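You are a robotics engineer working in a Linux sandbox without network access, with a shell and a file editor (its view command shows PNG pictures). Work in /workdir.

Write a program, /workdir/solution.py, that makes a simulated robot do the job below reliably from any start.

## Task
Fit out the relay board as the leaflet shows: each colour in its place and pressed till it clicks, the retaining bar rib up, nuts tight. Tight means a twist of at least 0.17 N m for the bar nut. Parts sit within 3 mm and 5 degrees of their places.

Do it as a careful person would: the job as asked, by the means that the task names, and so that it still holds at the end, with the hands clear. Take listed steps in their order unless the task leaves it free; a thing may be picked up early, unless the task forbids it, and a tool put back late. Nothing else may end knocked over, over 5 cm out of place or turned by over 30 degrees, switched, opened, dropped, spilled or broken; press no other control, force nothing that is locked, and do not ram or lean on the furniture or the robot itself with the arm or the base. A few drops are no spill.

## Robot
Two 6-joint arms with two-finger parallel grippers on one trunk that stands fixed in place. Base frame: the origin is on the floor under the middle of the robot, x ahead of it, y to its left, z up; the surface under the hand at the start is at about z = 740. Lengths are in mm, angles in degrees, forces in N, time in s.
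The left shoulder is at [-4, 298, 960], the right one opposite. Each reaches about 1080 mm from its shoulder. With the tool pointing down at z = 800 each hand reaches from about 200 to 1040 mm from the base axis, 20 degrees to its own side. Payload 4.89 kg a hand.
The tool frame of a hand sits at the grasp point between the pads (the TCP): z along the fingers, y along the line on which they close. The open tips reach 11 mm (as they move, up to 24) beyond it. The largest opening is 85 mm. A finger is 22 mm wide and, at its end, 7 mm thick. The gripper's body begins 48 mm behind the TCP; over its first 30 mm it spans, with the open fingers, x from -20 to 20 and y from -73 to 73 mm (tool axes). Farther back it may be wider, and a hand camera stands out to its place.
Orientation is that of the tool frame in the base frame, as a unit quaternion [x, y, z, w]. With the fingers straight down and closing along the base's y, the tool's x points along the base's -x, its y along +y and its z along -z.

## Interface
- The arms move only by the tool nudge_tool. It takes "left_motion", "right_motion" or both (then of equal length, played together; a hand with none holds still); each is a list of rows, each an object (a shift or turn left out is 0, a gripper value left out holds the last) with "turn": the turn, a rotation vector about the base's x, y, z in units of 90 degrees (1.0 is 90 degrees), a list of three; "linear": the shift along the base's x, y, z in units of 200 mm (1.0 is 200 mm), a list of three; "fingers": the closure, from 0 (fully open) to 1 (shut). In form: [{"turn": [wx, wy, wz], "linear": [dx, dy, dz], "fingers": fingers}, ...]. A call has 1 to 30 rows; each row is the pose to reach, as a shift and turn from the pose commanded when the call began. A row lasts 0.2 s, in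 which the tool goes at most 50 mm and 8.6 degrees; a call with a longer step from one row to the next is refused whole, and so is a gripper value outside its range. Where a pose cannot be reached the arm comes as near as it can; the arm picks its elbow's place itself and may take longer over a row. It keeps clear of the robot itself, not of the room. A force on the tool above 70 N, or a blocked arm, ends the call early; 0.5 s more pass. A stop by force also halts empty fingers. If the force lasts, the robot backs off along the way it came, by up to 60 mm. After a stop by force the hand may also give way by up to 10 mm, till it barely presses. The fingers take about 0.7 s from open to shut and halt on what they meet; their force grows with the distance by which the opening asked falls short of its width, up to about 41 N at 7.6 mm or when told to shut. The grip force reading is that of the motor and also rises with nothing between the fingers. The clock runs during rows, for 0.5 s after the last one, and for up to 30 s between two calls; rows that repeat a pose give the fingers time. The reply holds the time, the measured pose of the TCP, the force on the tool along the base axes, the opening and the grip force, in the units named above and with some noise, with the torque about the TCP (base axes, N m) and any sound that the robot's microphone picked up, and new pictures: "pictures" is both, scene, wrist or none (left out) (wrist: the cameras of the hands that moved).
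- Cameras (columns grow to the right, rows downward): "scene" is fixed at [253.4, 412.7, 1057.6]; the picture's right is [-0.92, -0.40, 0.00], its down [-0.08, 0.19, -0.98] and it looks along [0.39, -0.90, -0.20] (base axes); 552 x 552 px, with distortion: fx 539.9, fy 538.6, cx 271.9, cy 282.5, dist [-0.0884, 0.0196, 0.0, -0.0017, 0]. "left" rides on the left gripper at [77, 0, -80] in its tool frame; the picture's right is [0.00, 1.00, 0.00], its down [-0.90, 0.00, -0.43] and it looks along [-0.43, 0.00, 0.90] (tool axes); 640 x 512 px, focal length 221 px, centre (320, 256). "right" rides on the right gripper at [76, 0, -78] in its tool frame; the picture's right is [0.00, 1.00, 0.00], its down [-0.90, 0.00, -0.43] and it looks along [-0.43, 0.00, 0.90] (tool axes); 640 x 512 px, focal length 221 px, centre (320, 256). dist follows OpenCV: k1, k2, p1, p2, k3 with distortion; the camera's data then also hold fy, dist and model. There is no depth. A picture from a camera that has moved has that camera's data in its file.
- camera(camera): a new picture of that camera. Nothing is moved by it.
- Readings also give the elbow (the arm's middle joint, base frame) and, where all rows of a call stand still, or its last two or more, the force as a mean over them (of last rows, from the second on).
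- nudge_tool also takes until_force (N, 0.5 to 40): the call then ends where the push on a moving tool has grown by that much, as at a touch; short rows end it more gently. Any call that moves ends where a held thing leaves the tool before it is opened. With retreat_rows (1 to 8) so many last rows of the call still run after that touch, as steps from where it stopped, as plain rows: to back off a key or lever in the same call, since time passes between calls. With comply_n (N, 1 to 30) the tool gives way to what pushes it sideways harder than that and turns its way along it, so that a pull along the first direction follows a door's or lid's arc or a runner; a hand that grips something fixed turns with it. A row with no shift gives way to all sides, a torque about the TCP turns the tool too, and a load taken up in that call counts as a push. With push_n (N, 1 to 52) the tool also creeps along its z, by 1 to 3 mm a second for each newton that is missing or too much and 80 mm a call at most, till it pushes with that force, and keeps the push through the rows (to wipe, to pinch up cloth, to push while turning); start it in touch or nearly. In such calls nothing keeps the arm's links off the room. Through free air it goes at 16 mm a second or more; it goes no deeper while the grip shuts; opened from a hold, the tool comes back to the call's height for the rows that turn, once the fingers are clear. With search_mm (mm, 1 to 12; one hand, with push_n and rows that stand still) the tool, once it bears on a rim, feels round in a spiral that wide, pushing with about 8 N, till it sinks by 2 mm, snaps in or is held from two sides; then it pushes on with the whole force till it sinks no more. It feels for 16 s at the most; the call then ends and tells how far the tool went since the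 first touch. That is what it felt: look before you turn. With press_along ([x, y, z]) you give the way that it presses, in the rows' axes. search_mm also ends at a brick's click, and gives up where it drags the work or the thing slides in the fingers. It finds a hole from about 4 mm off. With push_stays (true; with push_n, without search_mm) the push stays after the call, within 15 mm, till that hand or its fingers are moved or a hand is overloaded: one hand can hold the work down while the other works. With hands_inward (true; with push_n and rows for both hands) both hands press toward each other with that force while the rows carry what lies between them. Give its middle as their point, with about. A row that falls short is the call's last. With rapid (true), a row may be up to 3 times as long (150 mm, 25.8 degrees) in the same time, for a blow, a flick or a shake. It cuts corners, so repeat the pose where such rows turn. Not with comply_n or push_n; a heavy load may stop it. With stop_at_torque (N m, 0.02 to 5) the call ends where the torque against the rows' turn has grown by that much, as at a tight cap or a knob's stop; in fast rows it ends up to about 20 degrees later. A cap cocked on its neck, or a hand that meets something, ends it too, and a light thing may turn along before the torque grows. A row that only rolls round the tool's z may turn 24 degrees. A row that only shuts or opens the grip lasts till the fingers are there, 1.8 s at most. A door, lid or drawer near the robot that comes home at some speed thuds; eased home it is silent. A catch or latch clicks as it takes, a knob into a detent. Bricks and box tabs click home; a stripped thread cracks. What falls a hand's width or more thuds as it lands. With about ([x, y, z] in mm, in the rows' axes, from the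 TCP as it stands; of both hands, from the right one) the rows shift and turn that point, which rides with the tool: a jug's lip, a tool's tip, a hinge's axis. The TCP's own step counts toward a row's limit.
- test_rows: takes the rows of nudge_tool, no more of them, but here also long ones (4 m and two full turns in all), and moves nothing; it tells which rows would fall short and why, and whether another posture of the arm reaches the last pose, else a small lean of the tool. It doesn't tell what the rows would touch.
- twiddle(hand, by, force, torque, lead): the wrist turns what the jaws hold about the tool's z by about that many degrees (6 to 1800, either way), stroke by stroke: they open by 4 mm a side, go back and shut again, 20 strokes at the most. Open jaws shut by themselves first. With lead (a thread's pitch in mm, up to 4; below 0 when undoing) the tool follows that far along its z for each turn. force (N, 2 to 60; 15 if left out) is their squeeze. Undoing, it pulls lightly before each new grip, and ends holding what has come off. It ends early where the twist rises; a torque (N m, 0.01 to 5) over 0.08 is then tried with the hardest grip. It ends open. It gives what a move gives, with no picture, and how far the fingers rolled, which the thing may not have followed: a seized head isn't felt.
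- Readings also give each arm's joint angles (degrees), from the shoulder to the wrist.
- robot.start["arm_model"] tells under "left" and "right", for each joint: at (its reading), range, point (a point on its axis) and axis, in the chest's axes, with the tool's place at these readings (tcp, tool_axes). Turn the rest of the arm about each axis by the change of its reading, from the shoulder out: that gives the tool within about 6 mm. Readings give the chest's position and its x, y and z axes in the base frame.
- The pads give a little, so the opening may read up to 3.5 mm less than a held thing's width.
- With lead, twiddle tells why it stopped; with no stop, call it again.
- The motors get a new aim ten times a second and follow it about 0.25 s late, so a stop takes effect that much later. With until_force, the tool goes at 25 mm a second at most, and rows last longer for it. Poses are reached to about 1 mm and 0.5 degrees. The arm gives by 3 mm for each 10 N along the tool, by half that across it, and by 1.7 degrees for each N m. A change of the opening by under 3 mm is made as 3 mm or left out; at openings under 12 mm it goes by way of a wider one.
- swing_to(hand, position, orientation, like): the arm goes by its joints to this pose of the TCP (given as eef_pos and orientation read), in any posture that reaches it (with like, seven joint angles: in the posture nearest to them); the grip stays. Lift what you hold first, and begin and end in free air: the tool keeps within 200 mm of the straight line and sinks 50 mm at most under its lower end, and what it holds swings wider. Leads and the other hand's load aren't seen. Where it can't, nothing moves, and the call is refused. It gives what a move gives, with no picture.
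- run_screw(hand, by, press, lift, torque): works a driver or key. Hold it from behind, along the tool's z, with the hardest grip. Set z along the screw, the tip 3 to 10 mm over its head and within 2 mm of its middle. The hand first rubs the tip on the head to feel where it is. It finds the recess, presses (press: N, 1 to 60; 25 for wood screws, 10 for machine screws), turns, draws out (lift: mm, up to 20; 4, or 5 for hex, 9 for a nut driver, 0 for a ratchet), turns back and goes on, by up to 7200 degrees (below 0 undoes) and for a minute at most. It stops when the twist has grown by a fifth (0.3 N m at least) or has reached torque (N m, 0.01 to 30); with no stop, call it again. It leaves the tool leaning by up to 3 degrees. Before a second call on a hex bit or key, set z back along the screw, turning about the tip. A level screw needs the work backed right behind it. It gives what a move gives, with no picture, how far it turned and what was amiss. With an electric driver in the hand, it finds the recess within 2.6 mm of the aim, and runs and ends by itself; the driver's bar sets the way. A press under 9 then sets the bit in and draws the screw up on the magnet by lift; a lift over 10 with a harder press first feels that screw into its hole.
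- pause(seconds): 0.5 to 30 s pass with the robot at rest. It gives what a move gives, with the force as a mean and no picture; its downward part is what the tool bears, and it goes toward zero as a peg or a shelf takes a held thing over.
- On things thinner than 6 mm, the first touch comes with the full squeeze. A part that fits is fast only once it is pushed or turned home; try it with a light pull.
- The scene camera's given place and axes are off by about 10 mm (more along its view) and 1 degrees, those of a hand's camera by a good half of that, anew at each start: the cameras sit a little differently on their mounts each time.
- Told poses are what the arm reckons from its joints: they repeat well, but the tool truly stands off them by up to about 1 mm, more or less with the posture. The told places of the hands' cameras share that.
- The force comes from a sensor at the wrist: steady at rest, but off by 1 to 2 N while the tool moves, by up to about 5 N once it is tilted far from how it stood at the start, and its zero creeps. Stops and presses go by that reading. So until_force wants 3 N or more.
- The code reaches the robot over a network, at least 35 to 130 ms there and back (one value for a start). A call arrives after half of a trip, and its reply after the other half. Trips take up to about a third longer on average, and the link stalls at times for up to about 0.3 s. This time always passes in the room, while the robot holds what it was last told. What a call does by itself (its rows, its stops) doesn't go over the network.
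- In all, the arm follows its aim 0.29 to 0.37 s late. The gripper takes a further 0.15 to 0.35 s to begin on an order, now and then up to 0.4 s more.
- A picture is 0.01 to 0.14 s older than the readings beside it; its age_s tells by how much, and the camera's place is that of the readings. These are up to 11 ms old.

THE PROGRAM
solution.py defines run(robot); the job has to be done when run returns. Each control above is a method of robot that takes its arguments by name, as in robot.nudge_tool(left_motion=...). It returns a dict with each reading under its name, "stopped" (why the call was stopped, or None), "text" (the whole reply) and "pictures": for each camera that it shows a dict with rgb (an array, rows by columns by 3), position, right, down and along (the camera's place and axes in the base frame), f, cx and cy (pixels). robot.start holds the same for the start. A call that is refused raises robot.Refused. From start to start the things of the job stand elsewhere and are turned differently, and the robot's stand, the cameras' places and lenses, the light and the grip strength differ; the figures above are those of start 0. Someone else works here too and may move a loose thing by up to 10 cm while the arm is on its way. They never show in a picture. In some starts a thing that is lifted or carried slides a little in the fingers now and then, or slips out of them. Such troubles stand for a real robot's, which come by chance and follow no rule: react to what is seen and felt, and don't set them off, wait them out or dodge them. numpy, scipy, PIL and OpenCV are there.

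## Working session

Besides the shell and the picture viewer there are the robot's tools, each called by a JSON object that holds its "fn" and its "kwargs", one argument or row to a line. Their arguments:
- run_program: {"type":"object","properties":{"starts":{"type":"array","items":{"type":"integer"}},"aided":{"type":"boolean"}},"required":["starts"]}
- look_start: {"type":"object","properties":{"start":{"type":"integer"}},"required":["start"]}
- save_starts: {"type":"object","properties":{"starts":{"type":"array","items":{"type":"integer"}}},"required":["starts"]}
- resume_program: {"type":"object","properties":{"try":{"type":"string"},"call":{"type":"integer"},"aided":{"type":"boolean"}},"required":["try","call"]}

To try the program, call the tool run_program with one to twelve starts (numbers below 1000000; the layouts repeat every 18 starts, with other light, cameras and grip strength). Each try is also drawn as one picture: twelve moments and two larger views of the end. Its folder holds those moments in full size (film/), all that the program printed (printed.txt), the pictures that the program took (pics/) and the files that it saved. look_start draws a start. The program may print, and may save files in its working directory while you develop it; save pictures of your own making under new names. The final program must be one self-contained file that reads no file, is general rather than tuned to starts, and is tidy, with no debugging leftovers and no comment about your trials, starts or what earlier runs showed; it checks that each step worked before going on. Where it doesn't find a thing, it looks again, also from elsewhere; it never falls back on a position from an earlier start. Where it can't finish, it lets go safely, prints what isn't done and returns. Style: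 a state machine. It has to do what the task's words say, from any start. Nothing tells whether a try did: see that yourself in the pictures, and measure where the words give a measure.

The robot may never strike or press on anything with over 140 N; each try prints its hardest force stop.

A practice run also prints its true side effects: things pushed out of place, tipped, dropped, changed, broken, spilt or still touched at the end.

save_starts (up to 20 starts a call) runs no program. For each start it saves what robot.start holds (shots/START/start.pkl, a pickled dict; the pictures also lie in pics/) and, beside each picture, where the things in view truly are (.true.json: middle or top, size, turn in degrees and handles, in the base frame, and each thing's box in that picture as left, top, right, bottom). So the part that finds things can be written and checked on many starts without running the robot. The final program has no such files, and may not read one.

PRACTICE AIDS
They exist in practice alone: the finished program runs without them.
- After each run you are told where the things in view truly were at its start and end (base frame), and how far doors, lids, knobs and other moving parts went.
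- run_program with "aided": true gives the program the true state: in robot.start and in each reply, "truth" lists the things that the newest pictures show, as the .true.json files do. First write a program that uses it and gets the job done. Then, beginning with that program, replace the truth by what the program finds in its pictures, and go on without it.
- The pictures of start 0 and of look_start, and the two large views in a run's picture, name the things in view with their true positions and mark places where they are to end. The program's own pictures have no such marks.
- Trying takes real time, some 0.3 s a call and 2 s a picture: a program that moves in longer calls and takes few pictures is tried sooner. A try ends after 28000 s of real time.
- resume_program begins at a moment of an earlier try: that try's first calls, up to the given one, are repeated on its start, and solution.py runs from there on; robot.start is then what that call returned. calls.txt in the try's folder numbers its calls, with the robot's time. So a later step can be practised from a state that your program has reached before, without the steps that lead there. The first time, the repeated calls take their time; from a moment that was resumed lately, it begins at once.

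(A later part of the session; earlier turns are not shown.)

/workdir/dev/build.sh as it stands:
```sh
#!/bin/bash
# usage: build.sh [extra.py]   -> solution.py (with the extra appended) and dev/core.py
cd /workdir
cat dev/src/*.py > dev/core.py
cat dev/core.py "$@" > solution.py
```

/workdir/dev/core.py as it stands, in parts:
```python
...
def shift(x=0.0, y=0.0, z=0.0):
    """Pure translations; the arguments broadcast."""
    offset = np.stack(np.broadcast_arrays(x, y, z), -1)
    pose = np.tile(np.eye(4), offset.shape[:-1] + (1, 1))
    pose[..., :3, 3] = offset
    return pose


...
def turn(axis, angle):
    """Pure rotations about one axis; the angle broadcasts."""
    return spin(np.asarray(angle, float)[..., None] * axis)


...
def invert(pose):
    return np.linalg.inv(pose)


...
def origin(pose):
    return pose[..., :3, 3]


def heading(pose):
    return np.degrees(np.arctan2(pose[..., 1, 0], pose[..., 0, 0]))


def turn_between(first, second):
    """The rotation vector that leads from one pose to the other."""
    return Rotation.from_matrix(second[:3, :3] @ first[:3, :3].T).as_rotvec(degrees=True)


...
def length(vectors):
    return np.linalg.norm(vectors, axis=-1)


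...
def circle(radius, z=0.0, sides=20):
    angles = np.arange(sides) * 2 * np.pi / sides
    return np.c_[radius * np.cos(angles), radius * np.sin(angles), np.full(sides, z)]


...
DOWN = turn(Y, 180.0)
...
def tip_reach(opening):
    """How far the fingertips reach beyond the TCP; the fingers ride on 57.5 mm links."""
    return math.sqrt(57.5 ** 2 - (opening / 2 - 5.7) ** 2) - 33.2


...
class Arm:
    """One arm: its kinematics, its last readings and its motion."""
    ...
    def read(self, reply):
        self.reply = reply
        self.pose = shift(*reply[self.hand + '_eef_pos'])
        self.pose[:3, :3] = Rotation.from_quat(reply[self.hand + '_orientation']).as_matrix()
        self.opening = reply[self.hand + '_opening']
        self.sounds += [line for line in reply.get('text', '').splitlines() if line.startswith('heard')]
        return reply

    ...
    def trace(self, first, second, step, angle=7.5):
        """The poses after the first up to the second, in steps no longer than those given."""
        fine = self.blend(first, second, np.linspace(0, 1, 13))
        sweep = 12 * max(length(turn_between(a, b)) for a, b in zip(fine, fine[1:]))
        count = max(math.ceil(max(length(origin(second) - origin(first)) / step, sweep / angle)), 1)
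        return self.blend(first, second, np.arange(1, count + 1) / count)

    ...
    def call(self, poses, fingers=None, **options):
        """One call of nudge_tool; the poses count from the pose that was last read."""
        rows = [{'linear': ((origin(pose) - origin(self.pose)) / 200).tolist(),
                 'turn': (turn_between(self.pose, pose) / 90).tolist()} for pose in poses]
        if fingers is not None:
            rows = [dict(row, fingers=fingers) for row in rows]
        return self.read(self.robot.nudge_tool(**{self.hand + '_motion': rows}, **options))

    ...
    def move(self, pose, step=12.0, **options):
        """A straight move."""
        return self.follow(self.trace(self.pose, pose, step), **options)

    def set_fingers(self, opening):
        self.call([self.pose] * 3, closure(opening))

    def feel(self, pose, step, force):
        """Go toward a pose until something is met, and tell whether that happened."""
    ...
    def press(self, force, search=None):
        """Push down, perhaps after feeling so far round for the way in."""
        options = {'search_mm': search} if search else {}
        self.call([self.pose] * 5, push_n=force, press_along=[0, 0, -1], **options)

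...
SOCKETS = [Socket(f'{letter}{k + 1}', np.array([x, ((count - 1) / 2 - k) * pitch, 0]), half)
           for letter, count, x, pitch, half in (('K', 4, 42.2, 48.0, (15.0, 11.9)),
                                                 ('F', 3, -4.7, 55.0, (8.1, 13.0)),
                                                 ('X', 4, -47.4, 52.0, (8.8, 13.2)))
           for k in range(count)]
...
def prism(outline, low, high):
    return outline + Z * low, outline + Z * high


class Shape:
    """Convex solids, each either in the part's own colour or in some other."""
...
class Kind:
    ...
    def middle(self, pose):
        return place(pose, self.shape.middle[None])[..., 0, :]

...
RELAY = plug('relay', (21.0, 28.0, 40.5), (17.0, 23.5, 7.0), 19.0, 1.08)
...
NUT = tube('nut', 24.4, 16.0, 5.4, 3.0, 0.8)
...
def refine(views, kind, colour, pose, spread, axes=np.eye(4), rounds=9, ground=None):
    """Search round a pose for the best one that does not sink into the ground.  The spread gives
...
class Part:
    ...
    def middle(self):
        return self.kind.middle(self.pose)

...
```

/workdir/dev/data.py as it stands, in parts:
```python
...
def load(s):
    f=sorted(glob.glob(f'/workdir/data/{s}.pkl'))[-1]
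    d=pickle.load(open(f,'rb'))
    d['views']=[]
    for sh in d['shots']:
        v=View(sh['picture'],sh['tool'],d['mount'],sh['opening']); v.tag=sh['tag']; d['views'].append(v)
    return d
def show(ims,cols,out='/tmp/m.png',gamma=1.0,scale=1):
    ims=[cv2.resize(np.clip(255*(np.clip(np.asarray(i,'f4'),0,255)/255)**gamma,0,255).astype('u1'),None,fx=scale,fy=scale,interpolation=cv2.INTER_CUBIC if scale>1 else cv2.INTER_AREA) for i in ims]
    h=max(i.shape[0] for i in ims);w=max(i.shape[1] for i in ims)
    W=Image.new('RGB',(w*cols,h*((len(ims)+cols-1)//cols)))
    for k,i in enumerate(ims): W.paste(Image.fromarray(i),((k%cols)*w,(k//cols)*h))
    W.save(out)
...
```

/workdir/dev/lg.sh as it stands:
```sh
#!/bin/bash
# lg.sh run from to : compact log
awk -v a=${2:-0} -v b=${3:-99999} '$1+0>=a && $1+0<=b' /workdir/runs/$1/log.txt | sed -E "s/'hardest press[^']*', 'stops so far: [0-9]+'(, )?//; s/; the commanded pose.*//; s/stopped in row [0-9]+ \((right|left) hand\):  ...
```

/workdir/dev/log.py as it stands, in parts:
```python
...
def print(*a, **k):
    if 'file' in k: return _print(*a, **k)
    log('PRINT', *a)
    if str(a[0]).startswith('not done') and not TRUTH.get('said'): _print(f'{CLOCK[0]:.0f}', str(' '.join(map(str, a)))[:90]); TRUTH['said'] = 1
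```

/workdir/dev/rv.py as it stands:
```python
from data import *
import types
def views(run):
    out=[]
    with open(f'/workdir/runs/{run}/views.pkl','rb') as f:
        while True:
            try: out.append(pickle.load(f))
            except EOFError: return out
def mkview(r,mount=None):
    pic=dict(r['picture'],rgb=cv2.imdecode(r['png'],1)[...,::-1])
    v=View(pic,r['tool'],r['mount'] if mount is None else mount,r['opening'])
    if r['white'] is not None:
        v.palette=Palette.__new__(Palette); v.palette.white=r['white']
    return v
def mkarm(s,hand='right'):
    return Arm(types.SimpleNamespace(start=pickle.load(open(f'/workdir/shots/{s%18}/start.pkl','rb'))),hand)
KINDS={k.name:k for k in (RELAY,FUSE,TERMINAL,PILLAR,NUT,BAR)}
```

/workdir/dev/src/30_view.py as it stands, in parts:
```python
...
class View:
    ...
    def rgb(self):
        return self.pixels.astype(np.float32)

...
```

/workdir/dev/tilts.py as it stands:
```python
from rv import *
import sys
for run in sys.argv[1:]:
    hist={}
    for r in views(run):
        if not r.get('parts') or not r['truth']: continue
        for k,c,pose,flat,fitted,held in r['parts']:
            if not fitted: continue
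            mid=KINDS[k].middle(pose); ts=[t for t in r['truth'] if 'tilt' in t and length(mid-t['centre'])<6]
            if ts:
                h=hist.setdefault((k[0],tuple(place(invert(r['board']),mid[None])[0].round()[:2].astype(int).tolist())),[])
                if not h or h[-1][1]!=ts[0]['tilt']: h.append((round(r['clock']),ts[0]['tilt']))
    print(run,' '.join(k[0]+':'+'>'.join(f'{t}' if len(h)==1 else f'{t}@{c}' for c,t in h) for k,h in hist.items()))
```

```bash
cd /workdir; cat > dev/t9.py <<'EOF'
from rv import *
R={r['n']:r for r in views('017_start111')}; R2={r['n']:r for r in views('017_start117')}
sets=[[R[201],R[202],R[203],R[204]],[R[207]],[R[210]],[R2[120]],[R2[126]]]
def nut(d,h,D=24.4,bore=5.4):
    shape=Shape([prism(circle(D/2),h,16),prism(circle(d/2),0,h)],[prism(circle(bore/2,sides=8),-0.05,16.05)])
    return Kind('nut',shape,(D,D,16),h,3.0,0.8,True)
for d in (13,14,15,16,17):
    row=[]
    for h in (4,5,6,7):
        k=nut(d,h); tot=[]
        for rs in sets:
            vs=[mkview(r) for r in rs]; p=rs[-1]['part'][2]; mid=NUT.middle(p); lev=origin(rs[0]['board'])[2]-14
            pose=shift(mid[0],mid[1],lev+16)@turn(X,180)
            tot.append(refine(vs,k,'black',pose,(1,1,0,0,0,0))[1])
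        row.append(np.mean(tot))
    print(d,np.array(row).round(3).tolist())
EOF
dev/py dev/t9.py
```

```text
13 [1.094, 1.087, 1.056, 1.029]
14 [1.1, 1.103, 1.073, 1.046]
15 [1.114, 1.121, 1.099, 1.075]
16 [1.12, 1.131, 1.114, 1.094]
17 [1.114, 1.128, 1.116, 1.096]
```

```bash
cd /workdir; for s in 109 111 113 117 123 124 125; do echo == $s; grep -a " fit .* off" runs/017_start$s/log.txt | sed -E 's/ +/ /g; s/\[[0-9.]+s #[0-9]+\]//; s/^ ?[0-9.]+ fit //; s/ off//; s/(orange|blue|red|yellow|brown|green|grey|white|metal|black) //' | tr '\n' ';'; echo; done; dev/lg.sh 017_start123 0 330 | tail -25
```

```text
== 109
relay [-1.7 0.3 0.5] ;relay [ 1.6 -0.1 0.5] ;relay [ 0.5 -1. -0.1] ;relay [ 1.5 -1.4 -0.2] ;fuse [1. 0.6 0.7] ;fuse [1.9 0.2 0.5] ;fuse [0.4 1.5 0.2] ;terminal [1.8 0.9 0.9] ;terminal [1.2 0.6 0.5] ;terminal [2.2 0.8 0.7] ;terminal [1.9 0.3 1. ] ;pillar [ 1.3 1.4 -0.1] ;pillar [0.3 0.9 0.3] ;
== 111
relay [ 1.1 -1.4 0.3] ;relay [0.9 0.9 0.5] ;relay [ 0.3 -1.5 0.3] ;relay [-1.9 1.4 0.3] ;fuse [1.7 0.8 0.6] ;fuse [3. 1.3 0.8] ;fuse [1.1 1.3 0.4] ;terminal [2.8 0.9 0.9] ;terminal [2.2 0.1 0.5] ;terminal [2.1 1.2 0.7] ;terminal [2.3 0.5 0.6] ;pillar [ 0.1 0.6 -0.4] ;pillar [ 1.7 -0.3 -0.1] ;bar [ 1.6 -0.6 -0.5] ;nut [ 0.1 0.5 -6.2] ;nut [ 3. 0.5 -0.2] ;nut [ 3.3 0.8 -0.3] ;nut [3.1 0.7 0. ] ;nut [ 3.4 1.3 -0.5] ;nut [2.9 0.6 0.2] ;nut [3.1 0.5 0. ] ;nut [ 3.3 1.1 -0.1] ;
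== 113
relay [-0.5 0.2 -0.2] ;relay [-0.4 1.5 -0. ] ;relay [ 2.5 -0.9 0. ] ;relay [ 0.4 -2.4 -0.7] ;fuse [2.7 0.1 0.3] ;fuse [ 1.6 -0.1 0.2] ;fuse [2.8 0.2 0.2] ;terminal [1.9 0.2 0.5] ;terminal [3.2 0.7 0.1] ;terminal [2.2 0.6 0.2] ;terminal [2.2 0.6 0.5] ;pillar [0.9 0.1 0.2] ;
== 117
relay [-2.9 0.9 3.2] ;relay [-0. 0.9 2.2] ;relay [-0.5 0.6 2.5] ;relay [0.4 0.9 6. ] ;fuse [2.3 0.7 5. ] ;fuse [1.3 0.7 3.7] ;fuse [1.5 0.4 5.3] ;terminal [0.5 1.3 3.4] ;terminal [-0.7 0.9 4.3] ;terminal [0.3 0.8 3.2] ;terminal [1.4 0.8 2.4] ;pillar [ 0.3 1.6 -0.1] ;pillar [ 1.1 -0. 0.2] ;bar [ 0.6 0.3 -5.3] ;nut [ 4. 1. -5.2] ;nut [ 3.1 1.2 -5.1] ;nut [ 3.7 1.5 -5.7] ;nut [ 2.3 1.8 -4.4] ;nut [ 2.6 1.4 -5.6] ;nut [ 2.9 0.8 -5.2] ;nut [ 3.7 1.9 -5.4] ;
== 123
relay [ 3.1 -5. 9.6] ;relay [ 1.5 0.3 10.8] ;relay [-0.3 -0.5 11.8] ;relay [-0.1 0.3 11.7] ;fuse [1.8 0.8 5. ] ;fuse [0.9 0.9 5. ] ;fuse [ 0.9 -0.2 5.8] ;terminal [ 1.8 -0.4 3.9] ;terminal [1.7 0.5 3.7] ;terminal [ 1.3 -0.4 3.6] ;terminal [2.3 0.1 3.2] ;pillar [0.5 1. 0.6] ;pillar [0.1 0.3 0.4] ;bar [0.7 0. 0.1] ;nut [ 0.2 0.6 -7.5] ;nut [-0.1 0.2 -5.9] ;
== 124
relay [ 2.2 -0.2 -0.1] ;relay [-0.1 1.2 -0.7] ;relay [ 1.1 -1.4 -0.3] ;relay [ 0.3 1.3 -0.1] ;fuse [1.4 0.6 0.4] ;fuse [ 0.4 0.8 -0.7] ;fuse [ 1.4 1. -0. ] ;terminal [2.7 0.8 0.5] ;terminal [2.8 0.8 0. ] ;terminal [2.2 1.4 0.1] ;terminal [ 1.2 0.8 -1.3] ;pillar [0.7 1.5 0.2] ;pillar [1.1 1.5 0. ] ;bar [-0.5 1.3 0.2] ;nut [ 1.1 1.1 -6. ] ;nut [ 0.2 0.4 -5.2] ;
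== 125
relay [ 1.9 -1.7 0.1] ;relay [-3. 1.9 -0.2] ;relay [-0.8 2.1 0. ] ;relay [-0.2 1.5 -0.2] ;fuse [1.4 0.5 0.5] ;fuse [1.9 1.8 0.6] ;fuse [1.3 1.9 0.1] ;terminal [2. 1.7 0.6] ;terminal [1.9 0.8 0.3] ;
 138.0 refine carry relay v26 1.38 shift [-1.4 -0 1.8] turn [-0 -1.8 0] err [0.7 -0.5 -1]
 146.4  [651.6 -44.5 772.6] op 27.9 F [0.1, -0.1, 0.3] ["TOUCH
 150.1 choose orange relay at [-109 120 10] up 0.0 w28 gap8 lean 40>50 to [-100 180] up 1 #46
 153.8 refine approach relay v27 1.25 shift [-0.2 1.1 0] turn [-0 0 0] err [-0.4 1.2 0.8]
 172.1 refine carry relay v28 1.21 shift [-2.6 -0 2.6] turn [-0 -0.5 -0] err [0.5 -1.1 -1.7]
 178.9  [521.5 -164.3 781] op 28.5 F [0.1, -1.1, 1.7] ["TOUCH
 182.8 choose orange relay at [-100 180 20] up 1.0 w28 gap8 lean 0>0 FINAL #57
 185.9 refine approach relay v29 1.12 shift [-0.8 0.7 0] turn [0 0 0.7] err [0.2 0.3 0.5]
 199.0 DROP orange relay at [41.6 71.7 105.6]
 216.4 find_stray orange relay v30 1.30 at [99 39.4 14.8] z-row [0.98, 0.01, -0.22] err [-0.3 -0.5 0.1]
 233.6 fit_flat orange relay v33 1.12 at [101.8 39.7 10.5] z-row [1.0, 0.0, 0.0] err [2.4 -0.2 -4.2]
 233.6 fit_freely orange relay v33 1.30 at [99 39.3 15.6] z-row [0.97, 0.02, -0.23] err [-0.4 -0.6 0.9]
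 233.6 study flat False #71
 233.6 choose orange relay at [99 39 16] up -0.2 w28 gap8 lean 17>30 to [34 186] up 0 #71
 241.0 refine approach relay v36 1.31 shift [-0 -0 0] turn [0.1 0.1 0.7] err [-0.4 -0.6 0.8]
 259.1 refine carry relay v37 1.36 shift [-1.1 -0 2.2] turn [-0 1.2 -0] err [-0.8 1.1 0.1]
 266.4  [657.8 -167 773.7] op 27.9 F [-0.1, 0.6, 0.2] ["TOUCH
 270.1 choose orange relay at [20 200 10] up 0.0 w28 gap8 lean 40>50 to [-100 180] up 1 #82
 274.2 refine approach relay v38 1.43 shift [0.2 0.6 0] turn [0 -0 0.6] err [1.3 -0.1 0.8]
 292.4 refine carry relay v39 1.32 shift [0.1 -0 -0.4] turn [-0 -0.8 0] err [0.7 0.6 -0.2]
 300.6  [522.3 -164.7 778.1] op 27.9 F [0.0, -0.8, 1.2] ["TOUCH
 304.3 choose orange relay at [-100 180 20] up 1.0 w28 gap8 lean 0>0 FINAL #93
 307.4 refine approach relay v40 1.32 shift [0.5 0.2 0] turn [0 0 -0.2] err [0.5 -0.2 0.5]
 320.5 refine carry relay v41 1.34 shift [-0.5 -0 0.7] turn [-0 -0.8 -0] err [-0 -0.5 -0.8]
 326.1  [673.3 -288.5 805.4] op 27.9 F [0.4, -0.5, -0.2] ["TOUCH
```

```bash
cd /workdir; awk '$1+0>=320 && $1+0<=350' runs/017_start123/log.txt | cut -c1-700; grep -a "went since" runs/017_start1{23,17,24,25}/log.txt | sed -E 's/.*start([0-9]+).log.txt: *([0-9.]+).*F (\[[^]]*\]).*first touch: (\[[^]]*\]).*/\1 \2 \3 \4/' | head -70 | column -c 200
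```

```text
  320.5    refine carry relay v41 1.34 shift [-0.5 -0.   0.7] turn [-0.  -0.8 -0. ] err [-0.  -0.5 -0.8]
  320.5 carry [ 672.9 -288.9  844.6] op 27.9 [0.5s #99]
  326.1       . [ 673.3 -288.5  805.4] op 27.9 F [0.4, -0.5, -0.2] ["stopped in row 10 (right hand): the force on the tool changed by as much as was asked; the commanded pose now lies on the row's line, as far along as the tool got"]
  334.3       . [ 669.  -286.5  786.9] op 27.9 F [-0.2, 0.0, 1.4] ['the right tool went since the first touch: [-3.3, 1.5, -16.2]', 'heard: snap', 'stopped in row 5 (right hand): it sank and bears again, or is held from two sides; the commanded pose is now the measured one']
  334.3 fit orange relay off [ 3.1 -5.   9.6] [0.0s #102]
  338.2    refine check relay v42 1.17 shift [-3.3  0.2  0. ] turn [0. 0. 0.] err [-0.4 -0.6 -0.5]
  338.2 PRINT done: orange relay in K1
  338.2 check [ 669.6 -286.5  834.2] op 37.2 [0.3s #104]
  338.2 choose blue relay at [ 80. 237.  10.] up 0.0 w28 gap8 lean 25>65 to [ 20. 200.] up 1 [0.5s #104]
  342.9    refine approach relay v43 1.35 shift [0.3 0.7 0. ] turn [-0.  -0.  -0.3] err [0.2 0.6 0.8]
  342.9 approach [ 718.9 -115.1  816.9] op 44.1 [0.8s #105]bash: column: command not found
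```

```bash
cd /workdir; for s in 123 117 124 125; do echo == $s; grep -a "went since" runs/017_start$s/log.txt | sed -E 's/.*first touch: (\[[^]]*\]).*/\1/' | tr '\n' ' '; echo; done; dev/py dev/tilts.py 017_start{109,111,113,117,123,124,125}; cat > dev/t10.py <<'EOF'
from rv import *
R=views('017_start123')
for n in (40,41,42,60,R[-1]['n']):
    r=R[n]; 
    for t in r['truth']:
        if 'orange relay' in t['name']: print(n,r['state'],origin(r['tool']),t)
print(origin(R[42]['board']@shift(*SOCKETS[0].centre)), heading(R[42]['board']))
show([mkview(R[n]).rgb[150:450,170:470] for n in (41,42)],2,gamma=.7,scale=2)
EOF
dev/py dev/t10.py
```

```text
== 123
[-3.3, 1.5, -16.2] [-0.3, -1.3, -16.5] [-0.2, -0.6, -17.7] [0.0, 0.0, -17.4] [-0.9, 0.3, -10.9] [-0.8, 0.6, -10.6] [-0.3, -0.5, -10.9] [-1.0, -0.4, -9.6] [-0.8, 0.1, -10.2] [-0.5, -0.7, -9.5] [-1.5, -0.2, -9.7] [-0.3, 0.7, -50.9] [-0.1, 0.7, -50.9] [0.1, -1.2, -0.2] [0.4, 0.1, -0.3] 
== 117
[-0.3, 2.0, -9.0] [-0.6, -0.5, -8.3] [-0.1, 0.0, -7.7] [0.0, -0.5, -12.0] [-1.5, 0.4, -10.9] [-0.8, 0.0, -9.4] [-0.6, -0.5, -11.0] [-0.5, 1.7, -9.1] [1.3, 0.5, -10.1] [0.1, 0.1, -8.6] [-0.6, 0.2, -8.4] [0.5, 0.3, -11.2] [-0.8, 0.6, -50.2] [-0.7, 0.4, -50.4] [0.2, 1.1, -12.2] [-3.9, -0.2, -6.9] [-3.3, 0.3, -6.9] [-4.0, 0.9, -7.0] [-3.0, 0.9, -7.0] [-2.8, 0.9, -6.9] [-3.3, -0.6, -6.9] [-4.2, 0.6, -7.0] 
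== 124
[0.5, 1.4, -5.8] [-0.8, -0.9, -6.3] [-1.1, 0.7, -5.7] [-0.7, -0.9, -6.3] [-0.7, -0.1, -6.1] [0.4, 0.2, -6.0] [-1.7, 0.7, -6.8] [-2.6, 0.8, -6.7] [-2.1, 0.1, -6.5] [-1.4, 0.8, -5.8] [-1.2, 0.7, -6.3] [-0.9, 1.1, -50.3] [-0.6, 1.4, -50.2] [-1.4, 0.5, -5.5] [-0.4, 0.0, -0.1] 
== 125
[-1.1, 1.1, -6.1] [-1.3, 2.3, -5.4] [-1.4, -0.2, -6.0] [-1.1, -0.2, -6.0] [-0.9, -0.4, -6.3] [-1.1, 1.3, -6.4] [-1.3, 1.9, -5.9] [-1.9, 2.0, -6.3] [-1.1, -0.4, -6.2] [-7.9, 6.1, -0.5] [-10.9, 4.8, -0.8] [3.0, -0.1, -1.4] [-4.5, 2.4, -1.4] [1.4, 3.1, -1.1] [-6.3, 1.1, -1.3] [1.0, 2.9, -1.1] [-4.8, 2.7, -0.9] [0.1, 3.3, -1.2] [-4.6, 2.7, -1.0] [2.9, 0.0, -1.2] [-5.8, -0.1, -1.7] [2.9, -0.4, -1.1] [-4.7, 2.4, -1.5] 
017_start109 r:1@377>2@462 r:0 r:0 r:1 f:0 f:1 f:1 t:0 t:1 t:1 t:1
017_start111 r:1@142>2@1812 r:1 r:1 r:1 f:0 f:2 f:1 t:1 t:1 t:1 t:1 p:0 p:0 b:0 n:0
017_start113 r:0 r:2 r:1 r:3 f:1 f:1 f:2 t:1 t:3 t:2 t:1 p:0
017_start117 r:1 r:0 r:0 r:0 f:0 f:0 f:1 t:1 t:1 t:0 t:0 p:180 p:0 b:0
017_start123 r:5 r:0 r:0 r:0 f:0 f:1 f:0 t:1 t:0 t:1 t:0 p:0 p:0 b:0 n:0 n:0
017_start124 r:2@238>1@1467>0@1543 r:1 r:1 r:1 f:1 f:2 f:1 t:1 t:3 t:1 t:1 p:0 p:0 b:0 n:0 n:0
017_start125 r:1 r:3 r:1 r:1 f:1@770>0@891 f:1 f:1 t:1 t:1
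40 approach [ 531.7 -180.2  831.4] {'name': 'orange relay', 'centre': [651.0, -41.0, 750.0], 'size': [21.0, 28.0, 41.0], 'yaw': 90.0, 'tilt': 90, 'foot_top_z': [740.0, 761.0]}
40 approach [ 531.7 -180.2  831.4] {'name': 'orange relay', 'centre': [531.0, -180.0, 760.0], 'size': [21.0, 28.0, 41.0], 'yaw': 120.0, 'tilt': 0, 'foot_top_z': [740.0, 781.0]}
41 carry [ 672.9 -288.9  844.6] {'name': 'orange relay', 'centre': [651.0, -41.0, 750.0], 'size': [21.0, 28.0, 41.0], 'yaw': 90.0, 'tilt': 90, 'foot_top_z': [740.0, 761.0]}
41 carry [ 672.9 -288.9  844.6] {'name': 'orange relay', 'centre': [673.0, -289.0, 822.0], 'size': [21.0, 28.0, 41.0], 'yaw': 90.0, 'tilt': 0, 'foot_top_z': [801.0, 843.0]}
42 check [ 669.6 -286.5  834.2] {'name': 'orange relay', 'centre': [651.0, -41.0, 750.0], 'size': [21.0, 28.0, 41.0], 'yaw': 90.0, 'tilt': 90, 'foot_top_z': [740.0, 761.0]}
42 check [ 669.6 -286.5  834.2] {'name': 'orange relay', 'centre': [670.0, -288.0, 775.0], 'size': [21.0, 28.0, 41.0], 'yaw': 91.0, 'tilt': 5, 'foot_top_z': [754.0, 797.0]}
60 search [ 520.3 -613.1  935.5] {'name': 'orange relay', 'centre': [651.0, -41.0, 750.0], 'size': [21.0, 28.0, 41.0], 'yaw': 90.0, 'tilt': 90, 'foot_top_z': [740.0, 761.0]}
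60 search [ 520.3 -613.1  935.5] {'name': 'orange relay', 'centre': [671.0, -288.0, 775.0], 'size': [21.0, 28.0, 41.0], 'yaw': 91.0, 'tilt': 5, 'foot_top_z': [754.0, 797.0]}
331 withdraw [ 640.5 -363.5  999. ] {'name': 'orange relay', 'centre': [672.0, -432.0, 774.0], 'size': [21.0, 28.0, 41.0], 'yaw': -90.0, 'tilt': 0, 'foot_top_z': [754.0, 795.0]}
331 withdraw [ 640.5 -363.5  999. ] {'name': 'orange relay', 'centre': [671.0, -288.0, 775.0], 'size': [21.0, 28.0, 41.0], 'yaw': 91.0, 'tilt': 5, 'foot_top_z': [754.0, 797.0]}
[ 672.92 -288.77  754.27] -0.15590981478207905
```

```bash
cd /workdir; cat > dev/t10.py <<'EOF'
from rv import *
for run in ('017_start123','017_start124','017_start125','017_start113'):
    R=views(run); print(run)
    for k,r in enumerate(R):
        if r['state']=='check' and R[k-1]['state']=='carry' and r['part'][0] in('relay','fuse','terminal'):
            kind=KINDS[r['part'][0]]; mid=kind.middle(r['part'][2])
            t=min([t for t in r['truth'] if 'centre' in t and kind.name in t['name']],key=lambda t:length(mid-t['centre']))
            p=R[k-1]; t0=min([t for t in p['truth'] if 'centre' in t and kind.name in t['name']],key=lambda t:length(origin(p['tool'])-t['centre']))
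            print('  ',kind.name,'tool turned',turn_between(p['tool'],r['tool'])@p['tool'][:3,:3],'moved',((origin(r['tool'])-origin(p['tool']))@p['tool'][:3,:3])[:2],'tilt',t0.get('tilt'),'>',t.get('tilt'),'yaw',t0['yaw'],t['yaw'],round(heading(r['board']),1),t['foot_top_z'])
EOF
dev/py dev/t10.py; sed -n 98,104p runs/017_start123/calls.txt | cut -c1-250
```

```text
017_start123
   relay tool turned [-6.2  -5.45 -0.74] moved [ 2.41 -3.3 ] tilt 0 > 5 yaw 90.0 91.0 -0.2 [754.0, 797.0]
   relay tool turned [-0.28 -3.42  0.08] moved [1.58 0.4 ] tilt 0 > 0 yaw 90.0 90.0 -0.2 [754.0, 795.0]
   relay tool turned [ 0.04  0.98 -0.09] moved [ 0.19 -0.23] tilt 0 > 0 yaw 90.0 90.0 -0.2 [754.0, 795.0]
   relay tool turned [-0.19 -0.05 -0.41] moved [ 0.46 -0.65] tilt 0 > 0 yaw -90.0 -90.0 -0.2 [754.0, 795.0]
   fuse tool turned [ 0.28 -2.19  0.25] moved [2.21 1.4 ] tilt 0 > 0 yaw -90.0 -90.0 -0.2 [754.0, 781.0]
   fuse tool turned [ 1.02 -2.84  0.36] moved [0.55 0.41] tilt 1 > 1 yaw 90.0 90.0 -0.2 [754.0, 781.0]
   fuse tool turned [-1.33 -0.54 -1.27] moved [0.72 0.14] tilt 0 > 0 yaw 90.0 91.0 -0.2 [754.0, 781.0]
   terminal tool turned [-1.4  -2.64  0.1 ] moved [ 1.59 -0.89] tilt 1 > 1 yaw -90.0 -90.0 -0.2 [754.0, 778.0]
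   terminal tool turned [ 0.83 -1.97  0.07] moved [0.99 0.57] tilt 0 > 0 yaw -90.0 -90.0 -0.2 [754.0, 778.0]
   terminal tool turned [-1.01 -2.11  0.31] moved [ 1.41 -0.81] tilt 0 > 1 yaw 90.0 90.0 -0.2 [754.0, 778.0]
   terminal tool turned [-0.3 -2.7 -0.6] moved [ 2.39 -1.21] tilt 2 > 0 yaw -90.0 -90.0 -0.2 [754.0, 778.0]
017_start124
   relay tool turned [ 1.15 -1.89 -0.57] moved [2.21 0.68] tilt 0 > 2 yaw -90.0 -90.0 -0.1 [754.0, 796.0]
   relay tool turned [ 0.75 -1.38 -0.17] moved [-0.8  0.9] tilt 0 > 1 yaw -90.0 -90.0 -0.1 [754.0, 795.0]
   relay tool turned [-1.32 -0.61 -0.25] moved [ 0.9 -0.7] tilt 0 > 1 yaw -90.0 -90.0 -0.1 [754.0, 795.0]
   relay tool turned [ 1.39 -0.93 -0.48] moved [-0.1  1.2] tilt 0 > 1 yaw -90.0 -90.0 -0.1 [754.0, 795.0]
   fuse tool turned [-0.68 -1.44 -0.22] moved [ 1.19 -0.3 ] tilt 0 > 1 yaw -90.0 -90.0 -0.1 [754.0, 781.0]
   fuse tool turned [-0.01  0.94 -0.37] moved [-0.6  0.2] tilt 2 > 2 yaw -90.0 -90.0 -0.1 [754.0, 781.0]
   fuse tool turned [ 0.18 -0.77 -0.41] moved [0.5  0.99] tilt 1 > 1 yaw -90.0 -90.0 -0.1 [754.0, 781.0]
   terminal tool turned [ 0.02 -2.07 -0.88] moved [2.31 0.59] tilt 0 > 1 yaw -90.0 -89.0 -0.1 [754.0, 778.0]
   terminal tool turned [-0.18 -3.66  0.4 ] moved [3.  0.2] tilt 0 > 3 yaw -89.0 -90.0 -0.1 [754.0, 778.0]
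   terminal tool turned [ 1.09 -2.21  0.56] moved [2.2  1.01] tilt 0 > 1 yaw -90.0 -90.0 -0.1 [754.0, 778.0]
   terminal tool turned [-0.18 -0.36 -0.03] moved [1.1 1.5] tilt 0 > 1 yaw -90.0 -90.0 -0.1 [754.0, 778.0]
017_start125
   relay tool turned [-2.08 -1.3   0.51] moved [ 2.1 -1.2] tilt 0 > 1 yaw -90.0 -90.0 0.0 [754.0, 796.0]
   relay tool turned [1.7  2.92 0.63] moved [-3.51  1.69] tilt 1 > 3 yaw 91.0 90.0 0.0 [754.0, 796.0]
   relay tool turned [ 2.24 -0.9  -0.1 ] moved [-0.3  1.5] tilt 1 > 1 yaw -90.0 -90.0 0.0 [754.0, 796.0]
   relay tool turned [ 1.36 -0.41 -0.89] moved [0.81 2.  ] tilt 1 > 1 yaw 89.0 90.0 0.0 [754.0, 795.0]
   fuse tool turned [-1.41 -1.56  0.09] moved [1.   0.81] tilt 0 > 1 yaw -90.0 -90.0 0.0 [754.0, 781.0]
   fuse tool turned [ 1.68 -2.32  0.03] moved [1.9 1.6] tilt 1 > 1 yaw -90.0 -90.0 0.0 [754.0, 781.0]
   fuse tool turned [ 1.79 -1.74 -0.8 ] moved [1.11 2.19] tilt 0 > 1 yaw -90.0 -90.0 0.0 [754.0, 781.0]
   terminal tool turned [ 1.26 -2.19  0.02] moved [2.68 2.02] tilt 0 > 1 yaw -90.0 -90.0 0.0 [754.0, 778.0]
   terminal tool turned [-1.32 -1.67  0.02] moved [1.5 0.2] tilt 1 > 1 yaw 90.0 90.0 0.0 [754.0, 778.0]
017_start113
   relay tool turned [0.09 0.39 0.03] moved [-0.8 -0.3] tilt 0 > 0 yaw 90.0 90.0 0.1 [754.0, 795.0]
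   relay tool turned [ 1.65 -0.46 -0.15] moved [0.8 1.7] tilt 1 > 2 yaw 89.0 90.0 0.1 [754.0, 796.0]
   relay tool turned [-0.94 -1.52 -0.21] moved [ 2.9  -0.48] tilt 0 > 1 yaw -90.0 -90.0 0.1 [754.0, 795.0]
   relay tool turned [-3.21  0.98 -0.96] moved [-0.3 -2.1] tilt 0 > 3 yaw 90.0 91.0 0.1 [754.0, 796.0]
   fuse tool turned [-0.48 -3.57  0.54] moved [ 1.6  -0.58] tilt 0 > 1 yaw -90.0 -90.0 0.1 [754.0, 781.0]
   fuse tool turned [-1.7  -1.18 -0.18] moved [ 2.01 -0.29] tilt 1 > 1 yaw -90.0 -90.0 0.1 [754.0, 781.0]
   fuse tool turned [-0.57 -2.43  0.02] moved [1.91 1.01] tilt 0 > 2 yaw -89.0 -89.0 0.1 [754.0, 781.0]
   terminal tool turned [-0.31 -1.97  0.42] moved [2.   0.21] tilt 1 > 1 yaw 90.0 90.0 0.1 [754.0, 778.0]
   terminal tool turned [ 0.07 -3.43  0.15] moved [3.2  0.71] tilt 0 > 3 yaw -90.0 -90.0 0.1 [754.0, 778.0]
   terminal tool turned [ 0.11 -2.45 -0.89] moved [1.81 0.69] tilt 0 > 2 yaw 90.0 90.0 0.1 [754.0, 778.0]
   terminal tool turned [-0.17 -2.46 -0.03] moved [ 2.   -0.09] tilt 0 > 1 yaw 90.0 90.0 0.1 [754.0, 778.0]
98 317.6 s nudge_tool
99 320.5 s nudge_tool
100 323.5 s nudge_tool
101 326.1 s nudge_tool
102 334.3 s nudge_tool
103 335.9 s nudge_tool
104 338.2 s nudge_tool
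```

```bash
cd /workdir; cat dev/exp_common.py | head -50; grep -an " carry \[\| fit .* off\|DROP" runs/017_start125/log.txt | head -40 | cut -c1-120
```

```text
import pickle
MOUNT=np.array([[0.00351, -0.90069, -0.43442, 85.02817], [1.0, 0.0025, 0.00284, 0.83847], [-0.00141, -0.43443, 0.9007, -90.57286], [0.0, 0.0, 0.0, 1.0]])
BOARD=shift(679.29,-360.82,754)@turn(Z,-0.04)
THINGS=dict(red=(480,-373,13),p1=(488,-441,45),g1=(634,-553,16),g2=(608,-706,16),g3=(665,-604,16),grey=(714,-521,16),n1=(787,-538,16),n2=(828,-488,16),yellow=(819,-399,13),p2=(787,-343,45),b1=(829,-233,21),brown=(739,-171,13),b2=(612,-106,21),o1=(567,-181,21),o2=(485,-123,21))
def mkspace(skip=()):
    H=np.zeros(MAP_SIZE,np.float32)
    x=np.arange(MAP_SIZE[0])+MAP_LOW[0]
    H[:]=np.clip((x-170)*1.6,0,240)[:,None]
    def paint(pts,h):
        m=np.zeros(MAP_SIZE,np.uint8); fill_hull(m,(pts[:,:2]-MAP_LOW)[:,::-1],1); H[m>0]=np.maximum(H[m>0],h)
    paint(rectangle(77,130),60); paint(rectangle(12,120)+[-145,0,0],28); paint(rectangle(150,300)+[30,660,0],80)
    for k,(a,b,h) in THINGS.items():
        if k not in skip: paint(circle(22 if h==21 else 15)+[a-679.3,b+360.8,0],h)
    return Space(BOARD@shift(z=-14),H,(480,-435,2000))
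class Exp:
    def __init__(s,robot):
        np.set_printoptions(precision=2, suppress=True, linewidth=150)
        s.arm=Arm(robot,'right'); s.arm.mount=MOUNT; s.shots=[]; s.robot=robot
    def snap(s,tag):
        v=s.arm.look(); s.shots.append(dict(tag=tag,picture=s.arm.reply['pictures']['right'],tool=v.tool,opening=v.opening))
        pickle.dump(s.shots,open('shots.pkl','wb'))
    def go(s,pose,opening,skip=()):
        way=route(s.arm,mkspace(skip),s.arm.pose,pose,opening)
        if way is None: raise Trouble('no way')
        s.arm.follow(way)
    def say(s,tag):
        r=s.arm.reply
        print(tag,origin(s.arm.pose),s.arm.force,'open',s.arm.opening,'|',r['stopped'],'|',[l for l in r['text'].split('\n') if not l.startswith(('left_','right_','chest','clock'))])
    def stand_up(s,name,plug_dir,size,zt,spot,t=30):
        arm=s.arm; a,b,h=THINGS[name]
        zax=-np.array([math.cos(math.radians(plug_dir)),math.sin(math.radians(plug_dir)),0])
        part=frame(Z,np.cross(zax,Z),zax,np.array([a,b,740+h/2])-zax*size[2]/2)
        T=math.radians(t); d=np.array([-math.cos(T),0,-math.sin(T)]); e=np.array([-math.sin(T),0,math.cos(T)])
        tip=np.array([-h/2+2+11*math.sin(T),0,zt])
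        grip=frame(e,np.cross(d,e),d,tip-d*tip_reach(size[1]))
        pick=part@grip
        print(name,'pick joints',arm.solve(pick)[:2])
        op=size[1]+16
        arm.set_fingers(op)
        s.go(shift(z=40)@pick,op,[name]); s.snap(name+' above')
        arm.move(pick,5); s.say('at')
        arm.set_fingers(0); s.say('shut'); s.snap(name+' held')
        arm.move(shift(z=60)@pick); s.snap(name+' lifted')
        yaws=np.arange(0,360,15.); stands=shift(*spot,740)@turn(Z,yaws)
        ok=mkspace([name]).admits(arm,stands@grip,op,4)
        print('stand yaws',yaws[ok])
        k=np.flatnonzero(ok)[np.argmin(length(arm.solve(stands[ok]@grip)[0]-arm.solve(arm.pose)[0]))]
        print('yaw',yaws[k])
        s.go(shift(z=30)@stands[k]@grip,op,[name]); s.snap(name+' flipped')
12:   94.1 carry [ 596.2 -127.7  827.1] op 28.1 [0.4s #27]
20:  124.3 carry [ 723.  -239.   845.9] op 28.1 [0.4s #37]
23:  143.3 fit orange relay off [ 1.9 -1.7  0.1] [0.0s #40]
43:  213.0 carry [636.7 -99.4 822.7] op 28.1 [0.4s #57]
51:  249.2 carry [725.6 -61.8 822.3] op 28.1 [0.4s #68]
59:  279.3 carry [ 723.1 -286.9  845.2] op 28.1 [0.4s #78]
62:  297.1 fit blue relay off [-3.   1.9 -0.2] [0.0s #81]
71:  320.9 carry [ 722.9 -334.6  845.1] op 28.1 [0.5s #89]
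74:  336.8 fit blue relay off [-0.8  2.1  0. ] [0.0s #92]
83:  361.0 carry [ 682.4 -549.5  818.4] op 28.1 [0.5s #100]
94:  398.3 carry [ 692.8 -538.5  821.1] op 28.1 [0.4s #112]
101:  428.1 DROP orange relay at [ 42.8 -71.4 122.7]
115:  490.1 carry [ 678.9 -554.1  817.9] op 41.2 [0.4s #135]
123:  523.7 carry [ 694.  -537.7  822.5] op 28.1 [0.4s #145]
131:  553.9 carry [ 724.  -382.4  845.6] op 28.1 [0.5s #155]
134:  569.4 fit orange relay off [-0.2  1.5 -0.2] [0.0s #158]
143:  595.0 carry [ 680.9 -108.4  812.3] op 25.2 [0.4s #166]
150:  626.7 DROP red fuse at [-3.8 54.8 97.3]
164:  681.9 carry [ 640.8 -110.5  815.5] op 26.8 [0.4s #190]
172:  716.9 carry [595.5 -89.3 812.3] op 25.2 [0.4s #201]
180:  748.3 carry [ 676.9 -256.2  838.4] op 24.8 [0.4s #211]
183:  765.3 fit red fuse off [1.4 0.5 0.5] [0.0s #214]
192:  793.2 carry [626.5 -31.  817.6] op 24.8 [0.5s #223]
199:  824.5 DROP yellow fuse at [-4.   0.5 97.9]
216:  891.0 carry [ 575.7 -109.   815.8] op 25.2 [0.6s #249]
224:  922.4 carry [ 676.8 -310.3  838.5] op 24.8 [0.4s #259]
227:  939.6 fit yellow fuse off [1.9 1.8 0.6] [0.0s #262]
236:  969.4 carry [656.1  13.3 813. ] op 25.2 [0.4s #271]
244: 1000.8 carry [ 676.4 -366.   838.2] op 24.8 [0.5s #281]
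247: 1015.5 fit brown fuse off [1.3 1.9 0.1] [0.0s #284]
260: 1059.6 carry [ 676.9 -556.3  813.7] op 22.8 [0.4s #295]
268: 1092.2 carry [ 633.6 -233.   837.5] op 22.8 [0.6s #305]
271: 1106.4 fit green terminal off [2.  1.7 0.6] [0.0s #308]
280: 1138.9 carry [ 732.  -551.8  814. ] op 22.8 [0.4s #317]
287: 1170.1 DROP green terminal at [-37.2  -6.2  97.1]
301: 1229.4 carry [ 633.6 -284.2  838.5] op 22.8 [0.5s #341]
304: 1245.4 fit green terminal off [1.9 0.8 0.3] [0.0s #344]
313: 1268.0 carry [ 583.2 -137.3  820.4] op 24.0 [0.5s #352]
321: 1301.4 carry [ 600.2 -125.4  814.1] op 22.8 [0.4s #362]
328: 1330.1 DROP grey terminal at [-47.6 -26.1  97.6]
```

```bash
cd /workdir; cat > /tmp/x1.py <<'EOF'

import pickle, types
np.set_printoptions(precision=1, suppress=True, linewidth=170)
def mk(robot, hand='right'):
    arm = Arm(types.SimpleNamespace(start=pickle.load(open('/workdir/shots/17/start.pkl', 'rb'))), hand)
    arm.robot = robot; arm.read(robot.pause(seconds=0.5)); return arm
def run(robot):
    arm = mk(robot)
    tool = shift(z=-48) @ arm.pose
    H = lambda: origin(arm.pose)[2] - origin(tool)[2]
    arm.move(shift(z=12) @ tool, 6)
    for dx, dy in [(x, 0) for x in (-3, -2, -1, 0, 1, 2, 3)] + [(0, y) for y in (-3, -2, -1, 1, 2, 3)]:
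        t = tool @ shift(dx, dy)
        arm.move(shift(z=10) @ t, 3)
        arm.call(arm.trace(arm.pose, shift(z=-2) @ t, 0.5), until_force=7)
        r = arm.reply
        print(dx, dy, f'h {H():.1f}', ((origin(arm.pose) - origin(t)) @ t[:3, :3])[:2], np.array(r['right_contact_force']) @ t[:3, :3], arm.sounds)
        arm.move(shift(z=10 - H()) @ arm.pose, 3)
EOF
dev/build.sh /tmp/x1.py
```

```text
(no output)
```

{"fn": "resume_program", "kwargs": {
  "try": "017_start125",
  "call": 37
}}

```text
start 125: the program ran to its end; ended at 203 s after 41 calls; force stops 0; side effects: rb relay3 is still touched; picture: runs/018_start125/film.png
truly, at the start (base frame, mm): retaining bar middle [512.0, -363.0, 749.0], turned 83.0 degrees; pillar middle [592.0, -204.0, 762.0], turned -54.0 degrees; pillar middle [622.0, -509.0, 762.0], turned 8.0 degrees; orange relay middle [811.0, -399.0, 750.0], turned -166.0 degrees; blue relay middle [714.0, -92.0, 750.0], turned -15.0 degrees; blue relay middle [736.0, -152.0, 750.0], turned 27.0 degrees; orange relay middle [607.0, -100.0, 750.0], turned 75.0 degrees; red fuse plug middle [666.0, -148.0, 746.0], turned 45.0 degrees; yellow fuse plug middle [569.0, -33.0, 746.0], turned 132.0 degrees; brown fuse plug middle [651.0, 40.0, 746.0], turned 32.0 degrees; green terminal block middle [583.0, -367.0, 748.0], turned 42.0 degrees; green terminal block middle [773.0, -496.0, 748.0], turned -113.0 degrees; grey terminal block middle [589.0, -267.0, 748.0], turned -179.0 degrees; green terminal block middle [759.0, -552.0, 748.0], turned 158.0 degrees; bar nut middle [600.0, -584.0, 748.0], turned 34.0 degrees; bar nut middle [782.0, -218.0, 748.0], turned -117.0 degrees
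truly, at the end (base frame, mm): retaining bar middle [512.0, -363.0, 749.0], turned 83.0 degrees; pillar middle [592.0, -204.0, 762.0], turned -54.0 degrees; pillar middle [622.0, -509.0, 762.0], turned 8.0 degrees; orange relay middle [811.0, -399.0, 750.0], turned -166.0 degrees; blue relay middle [714.0, -92.0, 750.0], turned -15.0 degrees; blue relay middle [736.0, -152.0, 750.0], turned 27.0 degrees; orange relay middle [725.0, -240.0, 785.0], turned -90.0 degrees; red fuse plug middle [666.0, -148.0, 746.0], turned 45.0 degrees; yellow fuse plug middle [569.0, -33.0, 746.0], turned 132.0 degrees; brown fuse plug middle [651.0, 40.0, 746.0], turned 32.0 degrees; green terminal block middle [583.0, -367.0, 748.0], turned 42.0 degrees; green terminal block middle [773.0, -496.0, 748.0], turned -113.0 degrees; grey terminal block middle [589.0, -267.0, 748.0], turned -179.0 degrees; green terminal block middle [759.0, -552.0, 748.0], turned 158.0 degrees; bar nut middle [600.0, -584.0, 748.0], turned 34.0 degrees; bar nut middle [782.0, -218.0, 748.0], turned -117.0 degrees
-3 0 h 6.2 [0.  0.2] [-0.3 -0.  -0.5] []
-2 0 h 6.4 [0.3 0. ] [-0.1  0.  -0.5] []
-1 0 h 5.4 [ 1.3 -0.5] [ 2.5 -0.4 -1.3] []
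0 0 h 5.1 [ 0.7 -0.4] [ 0.3  0.  -1.4] []
1 0 h 7.3 [-0.3 -0.5] [-0.3 -0.9 -0.4] []
2 0 h 7.4 [-1.2 -0.1] [-2.5 -1.7 -0.7] []
3 0 h 6.1 [0.3 0. ] [-0.1  0.1 -1.3] []
0 -3 h 5.2 [-0.5  0.7] [-0.2  1.  -0.6] []
0 -2 h 5.0 [0.1 1.2] [-0.   0.4 -0.7] []
0 -1 h 4.6 [0.3 0.3] [ 0.2  0.7 -0.2] []
0 1 h 5.7 [ 0.3 -1.3] [-1.1 -2.7 -1.2] []
0 2 h 6.2 [0.1 0. ] [ 0.   0.  -0.6] []
0 3 h 6.2 [-0.9 -0.8] [ 0.1  0.1 -1.4] []
```

```bash
cd /workdir; cat > /tmp/x1.py <<'EOF'

import pickle, types
np.set_printoptions(precision=1, suppress=True, linewidth=170)
def mk(robot, hand='right'):
    arm = Arm(types.SimpleNamespace(start=pickle.load(open('/workdir/shots/17/start.pkl', 'rb'))), hand)
    arm.robot = robot; arm.read(robot.pause(seconds=0.5)); return arm
def run(robot):
    arm = mk(robot)
    tool = shift(z=-48) @ arm.pose
    foot = shift(z=RELAY.tips + tip_reach(28))
    H = lambda: origin(arm.pose @ foot)[2] - origin(tool @ foot)[2]
    def say(tag):
        r = arm.reply
        print(tag, f'h {H():.1f} foot', ((origin(arm.pose @ foot) - origin(tool @ foot)) @ tool[:3, :3])[:2], 'turn', turn_between(tool, arm.pose) @ tool[:3, :3], 'F', np.array(r['right_contact_force']) @ tool[:3, :3], arm.sounds, (r['stopped'] or '')[25:55], round(r['clock']))
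    arm.move(shift(z=12) @ tool, 6)
    for dx, dy in [(0, 0), (2, 0), (-2, 0), (0, 2), (0, -2), (2, 2)]:
        t = tool @ shift(dx, dy)
        arm.move(shift(z=10) @ t, 3)
        arm.feel(shift(z=-2) @ t, 0.6, 4)
        arm.press(8, 3); say(f'{dx} {dy}')
        arm.move(shift(z=10 - H()) @ arm.pose, 3)
    arm.move(shift(z=10) @ tool, 3)
    arm.feel(shift(z=-2) @ tool, 0.6, 4); say('touch')
    for f in (6, 9, 12, 15, 18, 21, 24, 28, 32):
        arm.press(f); say(f'plain {f}')
EOF
dev/build.sh /tmp/x1.py
```

```text
(no output)
```

{"fn": "resume_program", "kwargs": {
  "try": "017_start125",
  "call": 37
}}

```text
start 125: the program ran to its end; ended at 228 s after 37 calls; force stops 0; side effects: rb relay3 is still touched; picture: runs/019_start125/film.png
truly, at the start (base frame, mm): retaining bar middle [512.0, -363.0, 749.0], turned 83.0 degrees; pillar middle [592.0, -204.0, 762.0], turned -54.0 degrees; pillar middle [622.0, -509.0, 762.0], turned 8.0 degrees; orange relay middle [811.0, -399.0, 750.0], turned -166.0 degrees; blue relay middle [714.0, -92.0, 750.0], turned -15.0 degrees; blue relay middle [736.0, -152.0, 750.0], turned 27.0 degrees; orange relay middle [607.0, -100.0, 750.0], turned 75.0 degrees; red fuse plug middle [666.0, -148.0, 746.0], turned 45.0 degrees; yellow fuse plug middle [569.0, -33.0, 746.0], turned 132.0 degrees; brown fuse plug middle [651.0, 40.0, 746.0], turned 32.0 degrees; green terminal block middle [583.0, -367.0, 748.0], turned 42.0 degrees; green terminal block middle [773.0, -496.0, 748.0], turned -113.0 degrees; grey terminal block middle [589.0, -267.0, 748.0], turned -179.0 degrees; green terminal block middle [759.0, -552.0, 748.0], turned 158.0 degrees; bar nut middle [600.0, -584.0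, 748.0], turned 34.0 degrees; bar nut middle [782.0, -218.0, 748.0], turned -117.0 degrees
truly, at the end (base frame, mm): retaining bar middle [512.0, -363.0, 749.0], turned 83.0 degrees; pillar middle [592.0, -204.0, 762.0], turned -54.0 degrees; pillar middle [622.0, -509.0, 762.0], turned 8.0 degrees; blue relay middle [714.0, -92.0, 750.0], turned -15.0 degrees; blue relay middle [736.0, -152.0, 750.0], turned 27.0 degrees; orange relay middle [722.0, -238.0, 774.0], turned -90.0 degrees; red fuse plug middle [666.0, -148.0, 746.0], turned 45.0 degrees; yellow fuse plug middle [569.0, -33.0, 746.0], turned 132.0 degrees; brown fuse plug middle [651.0, 40.0, 746.0], turned 32.0 degrees; green terminal block middle [583.0, -367.0, 748.0], turned 42.0 degrees; green terminal block middle [773.0, -496.0, 748.0], turned -113.0 degrees; grey terminal block middle [589.0, -267.0, 748.0], turned -179.0 degrees; bar nut middle [600.0, -584.0, 748.0], turned 34.0 degrees; bar nut middle [782.0, -218.0, 748.0], turned -117.0 degrees; relay leaflet middle [964.0, -310.0, 873.0], turned -90.0 degrees; knurled nut middle [690.0, 90.0, 748.0], turned -90.0 degrees
0 0 h 3.6 foot [ 1.1 -0.4] turn [ 0.5 -1.  -0.2] F [ 0.4 -0.9 -1.4] [] and): it sank and bears again, 138
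2 0 h 3.7 foot [ 1.2 -0.6] turn [-0.5  0.8  0.1] F [ 0.6  0.  -0.4] [] and): it sank and bears again, 150
-2 0 h 3.6 foot [ 1.1 -0.7] turn [-1.1  1.3 -0.1] F [ 1.   1.5 -1.5] [] and): it sank and bears again, 163
0 2 h 3.0 foot [ 1.  -0.5] turn [-1.9 -0.1  0.4] F [-0.7 -0.1 -0.6] [] and): it sank and bears again, 179
0 -2 h 3.6 foot [ 0.9 -0.7] turn [-0.6 -0.9 -0.2] F [-0.   0.6 -0.9] [] and): it sank and bears again, 192
2 2 h 3.6 foot [ 0.5 -0.4] turn [-0.6  0.7 -0.4] F [ 0.5  0.3 -0.3] [] and): it sank and bears again, 207
touch h 6.3 foot [ 0.2 -0.4] turn [0.3 0.  0.1] F [ 1.  -0.7  0.1] [] hand): the force on the tool c 212
plain 6 h 5.1 foot [ 0.4 -0.5] turn [0.4 0.1 0.1] F [ 2.1 -2.4 -4.5] []  214
plain 9 h 4.7 foot [ 0.4 -0.5] turn [0.4 0.1 0.1] F [ 2.  -3.4 -8.1] []  216
plain 12 h 3.6 foot [ 0.7 -0.1] turn [0.4 0.1 0.1] F [  1.9  -4.1 -10.8] []  218
plain 15 h 2.6 foot [ 0.5 -0.3] turn [0.4 0.1 0.1] F [  1.7  -5.7 -15.5] []  219
plain 18 h -0.5 foot [ 0.3 -0.3] turn [0.3 0.  0.1] F [  2.3  -6.7 -17.7] ['heard: snap']  221
plain 21 h -0.5 foot [ 0.3 -0.3] turn [ 0.2 -0.1  0.1] F [  2.1  -7.1 -19.9] ['heard: snap']  223
plain 24 h -0.6 foot [ 0.3 -0.3] turn [ 0.2 -0.1  0.1] F [  2.2  -7.7 -22. ] ['heard: snap']  225
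plain 28 h -0.6 foot [ 0.3 -0.3] turn [ 0.3 -0.2  0.1] F [  2.1  -9.1 -26.3] ['heard: snap']  226
plain 32 h -0.8 foot [ 0.4 -0.3] turn [ 0.2 -0.1  0.1] F [  1.9 -10.2 -30.7] ['heard: snap']  228
```

```bash
cd /workdir; cat > /tmp/x1.py <<'EOF'

import pickle, types
np.set_printoptions(precision=1, suppress=True, linewidth=170)
def mk(robot, hand='right'):
    arm = Arm(types.SimpleNamespace(start=pickle.load(open('/workdir/shots/15/start.pkl', 'rb'))), hand)
    arm.robot = robot; arm.read(robot.pause(seconds=0.5)); return arm
def run(robot):
    arm = mk(robot)
    yaw = heading(arm.pose @ invert(DOWN))
    top = shift(671.0, -288.0, 754.3 + 40.5 + tip_reach(0)) @ turn(Z, round(yaw / 90) * 90) @ DOWN
    def say(tag):
        arm.move(shift(z=25) @ top, 6, look=True)
        print(tag, [(t['centre'], t['tilt'], t['foot_top_z']) for t in arm.reply['truth'] if t['name'] == 'orange relay' and t['centre'][2] > 765], arm.sounds)
    arm.move(shift(z=25) @ top, 6); arm.set_fingers(0); say('before')
    for f in (15, 30, 45):
        arm.feel(shift(z=-4) @ top, 1, 4); print('touch', origin(arm.pose) - origin(top))
        arm.press(f); print('pressed', origin(arm.pose) - origin(top), arm.reply['right_contact_force']); say(f)
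EOF
dev/build.sh /tmp/x1.py
```

```text
(no output)
```

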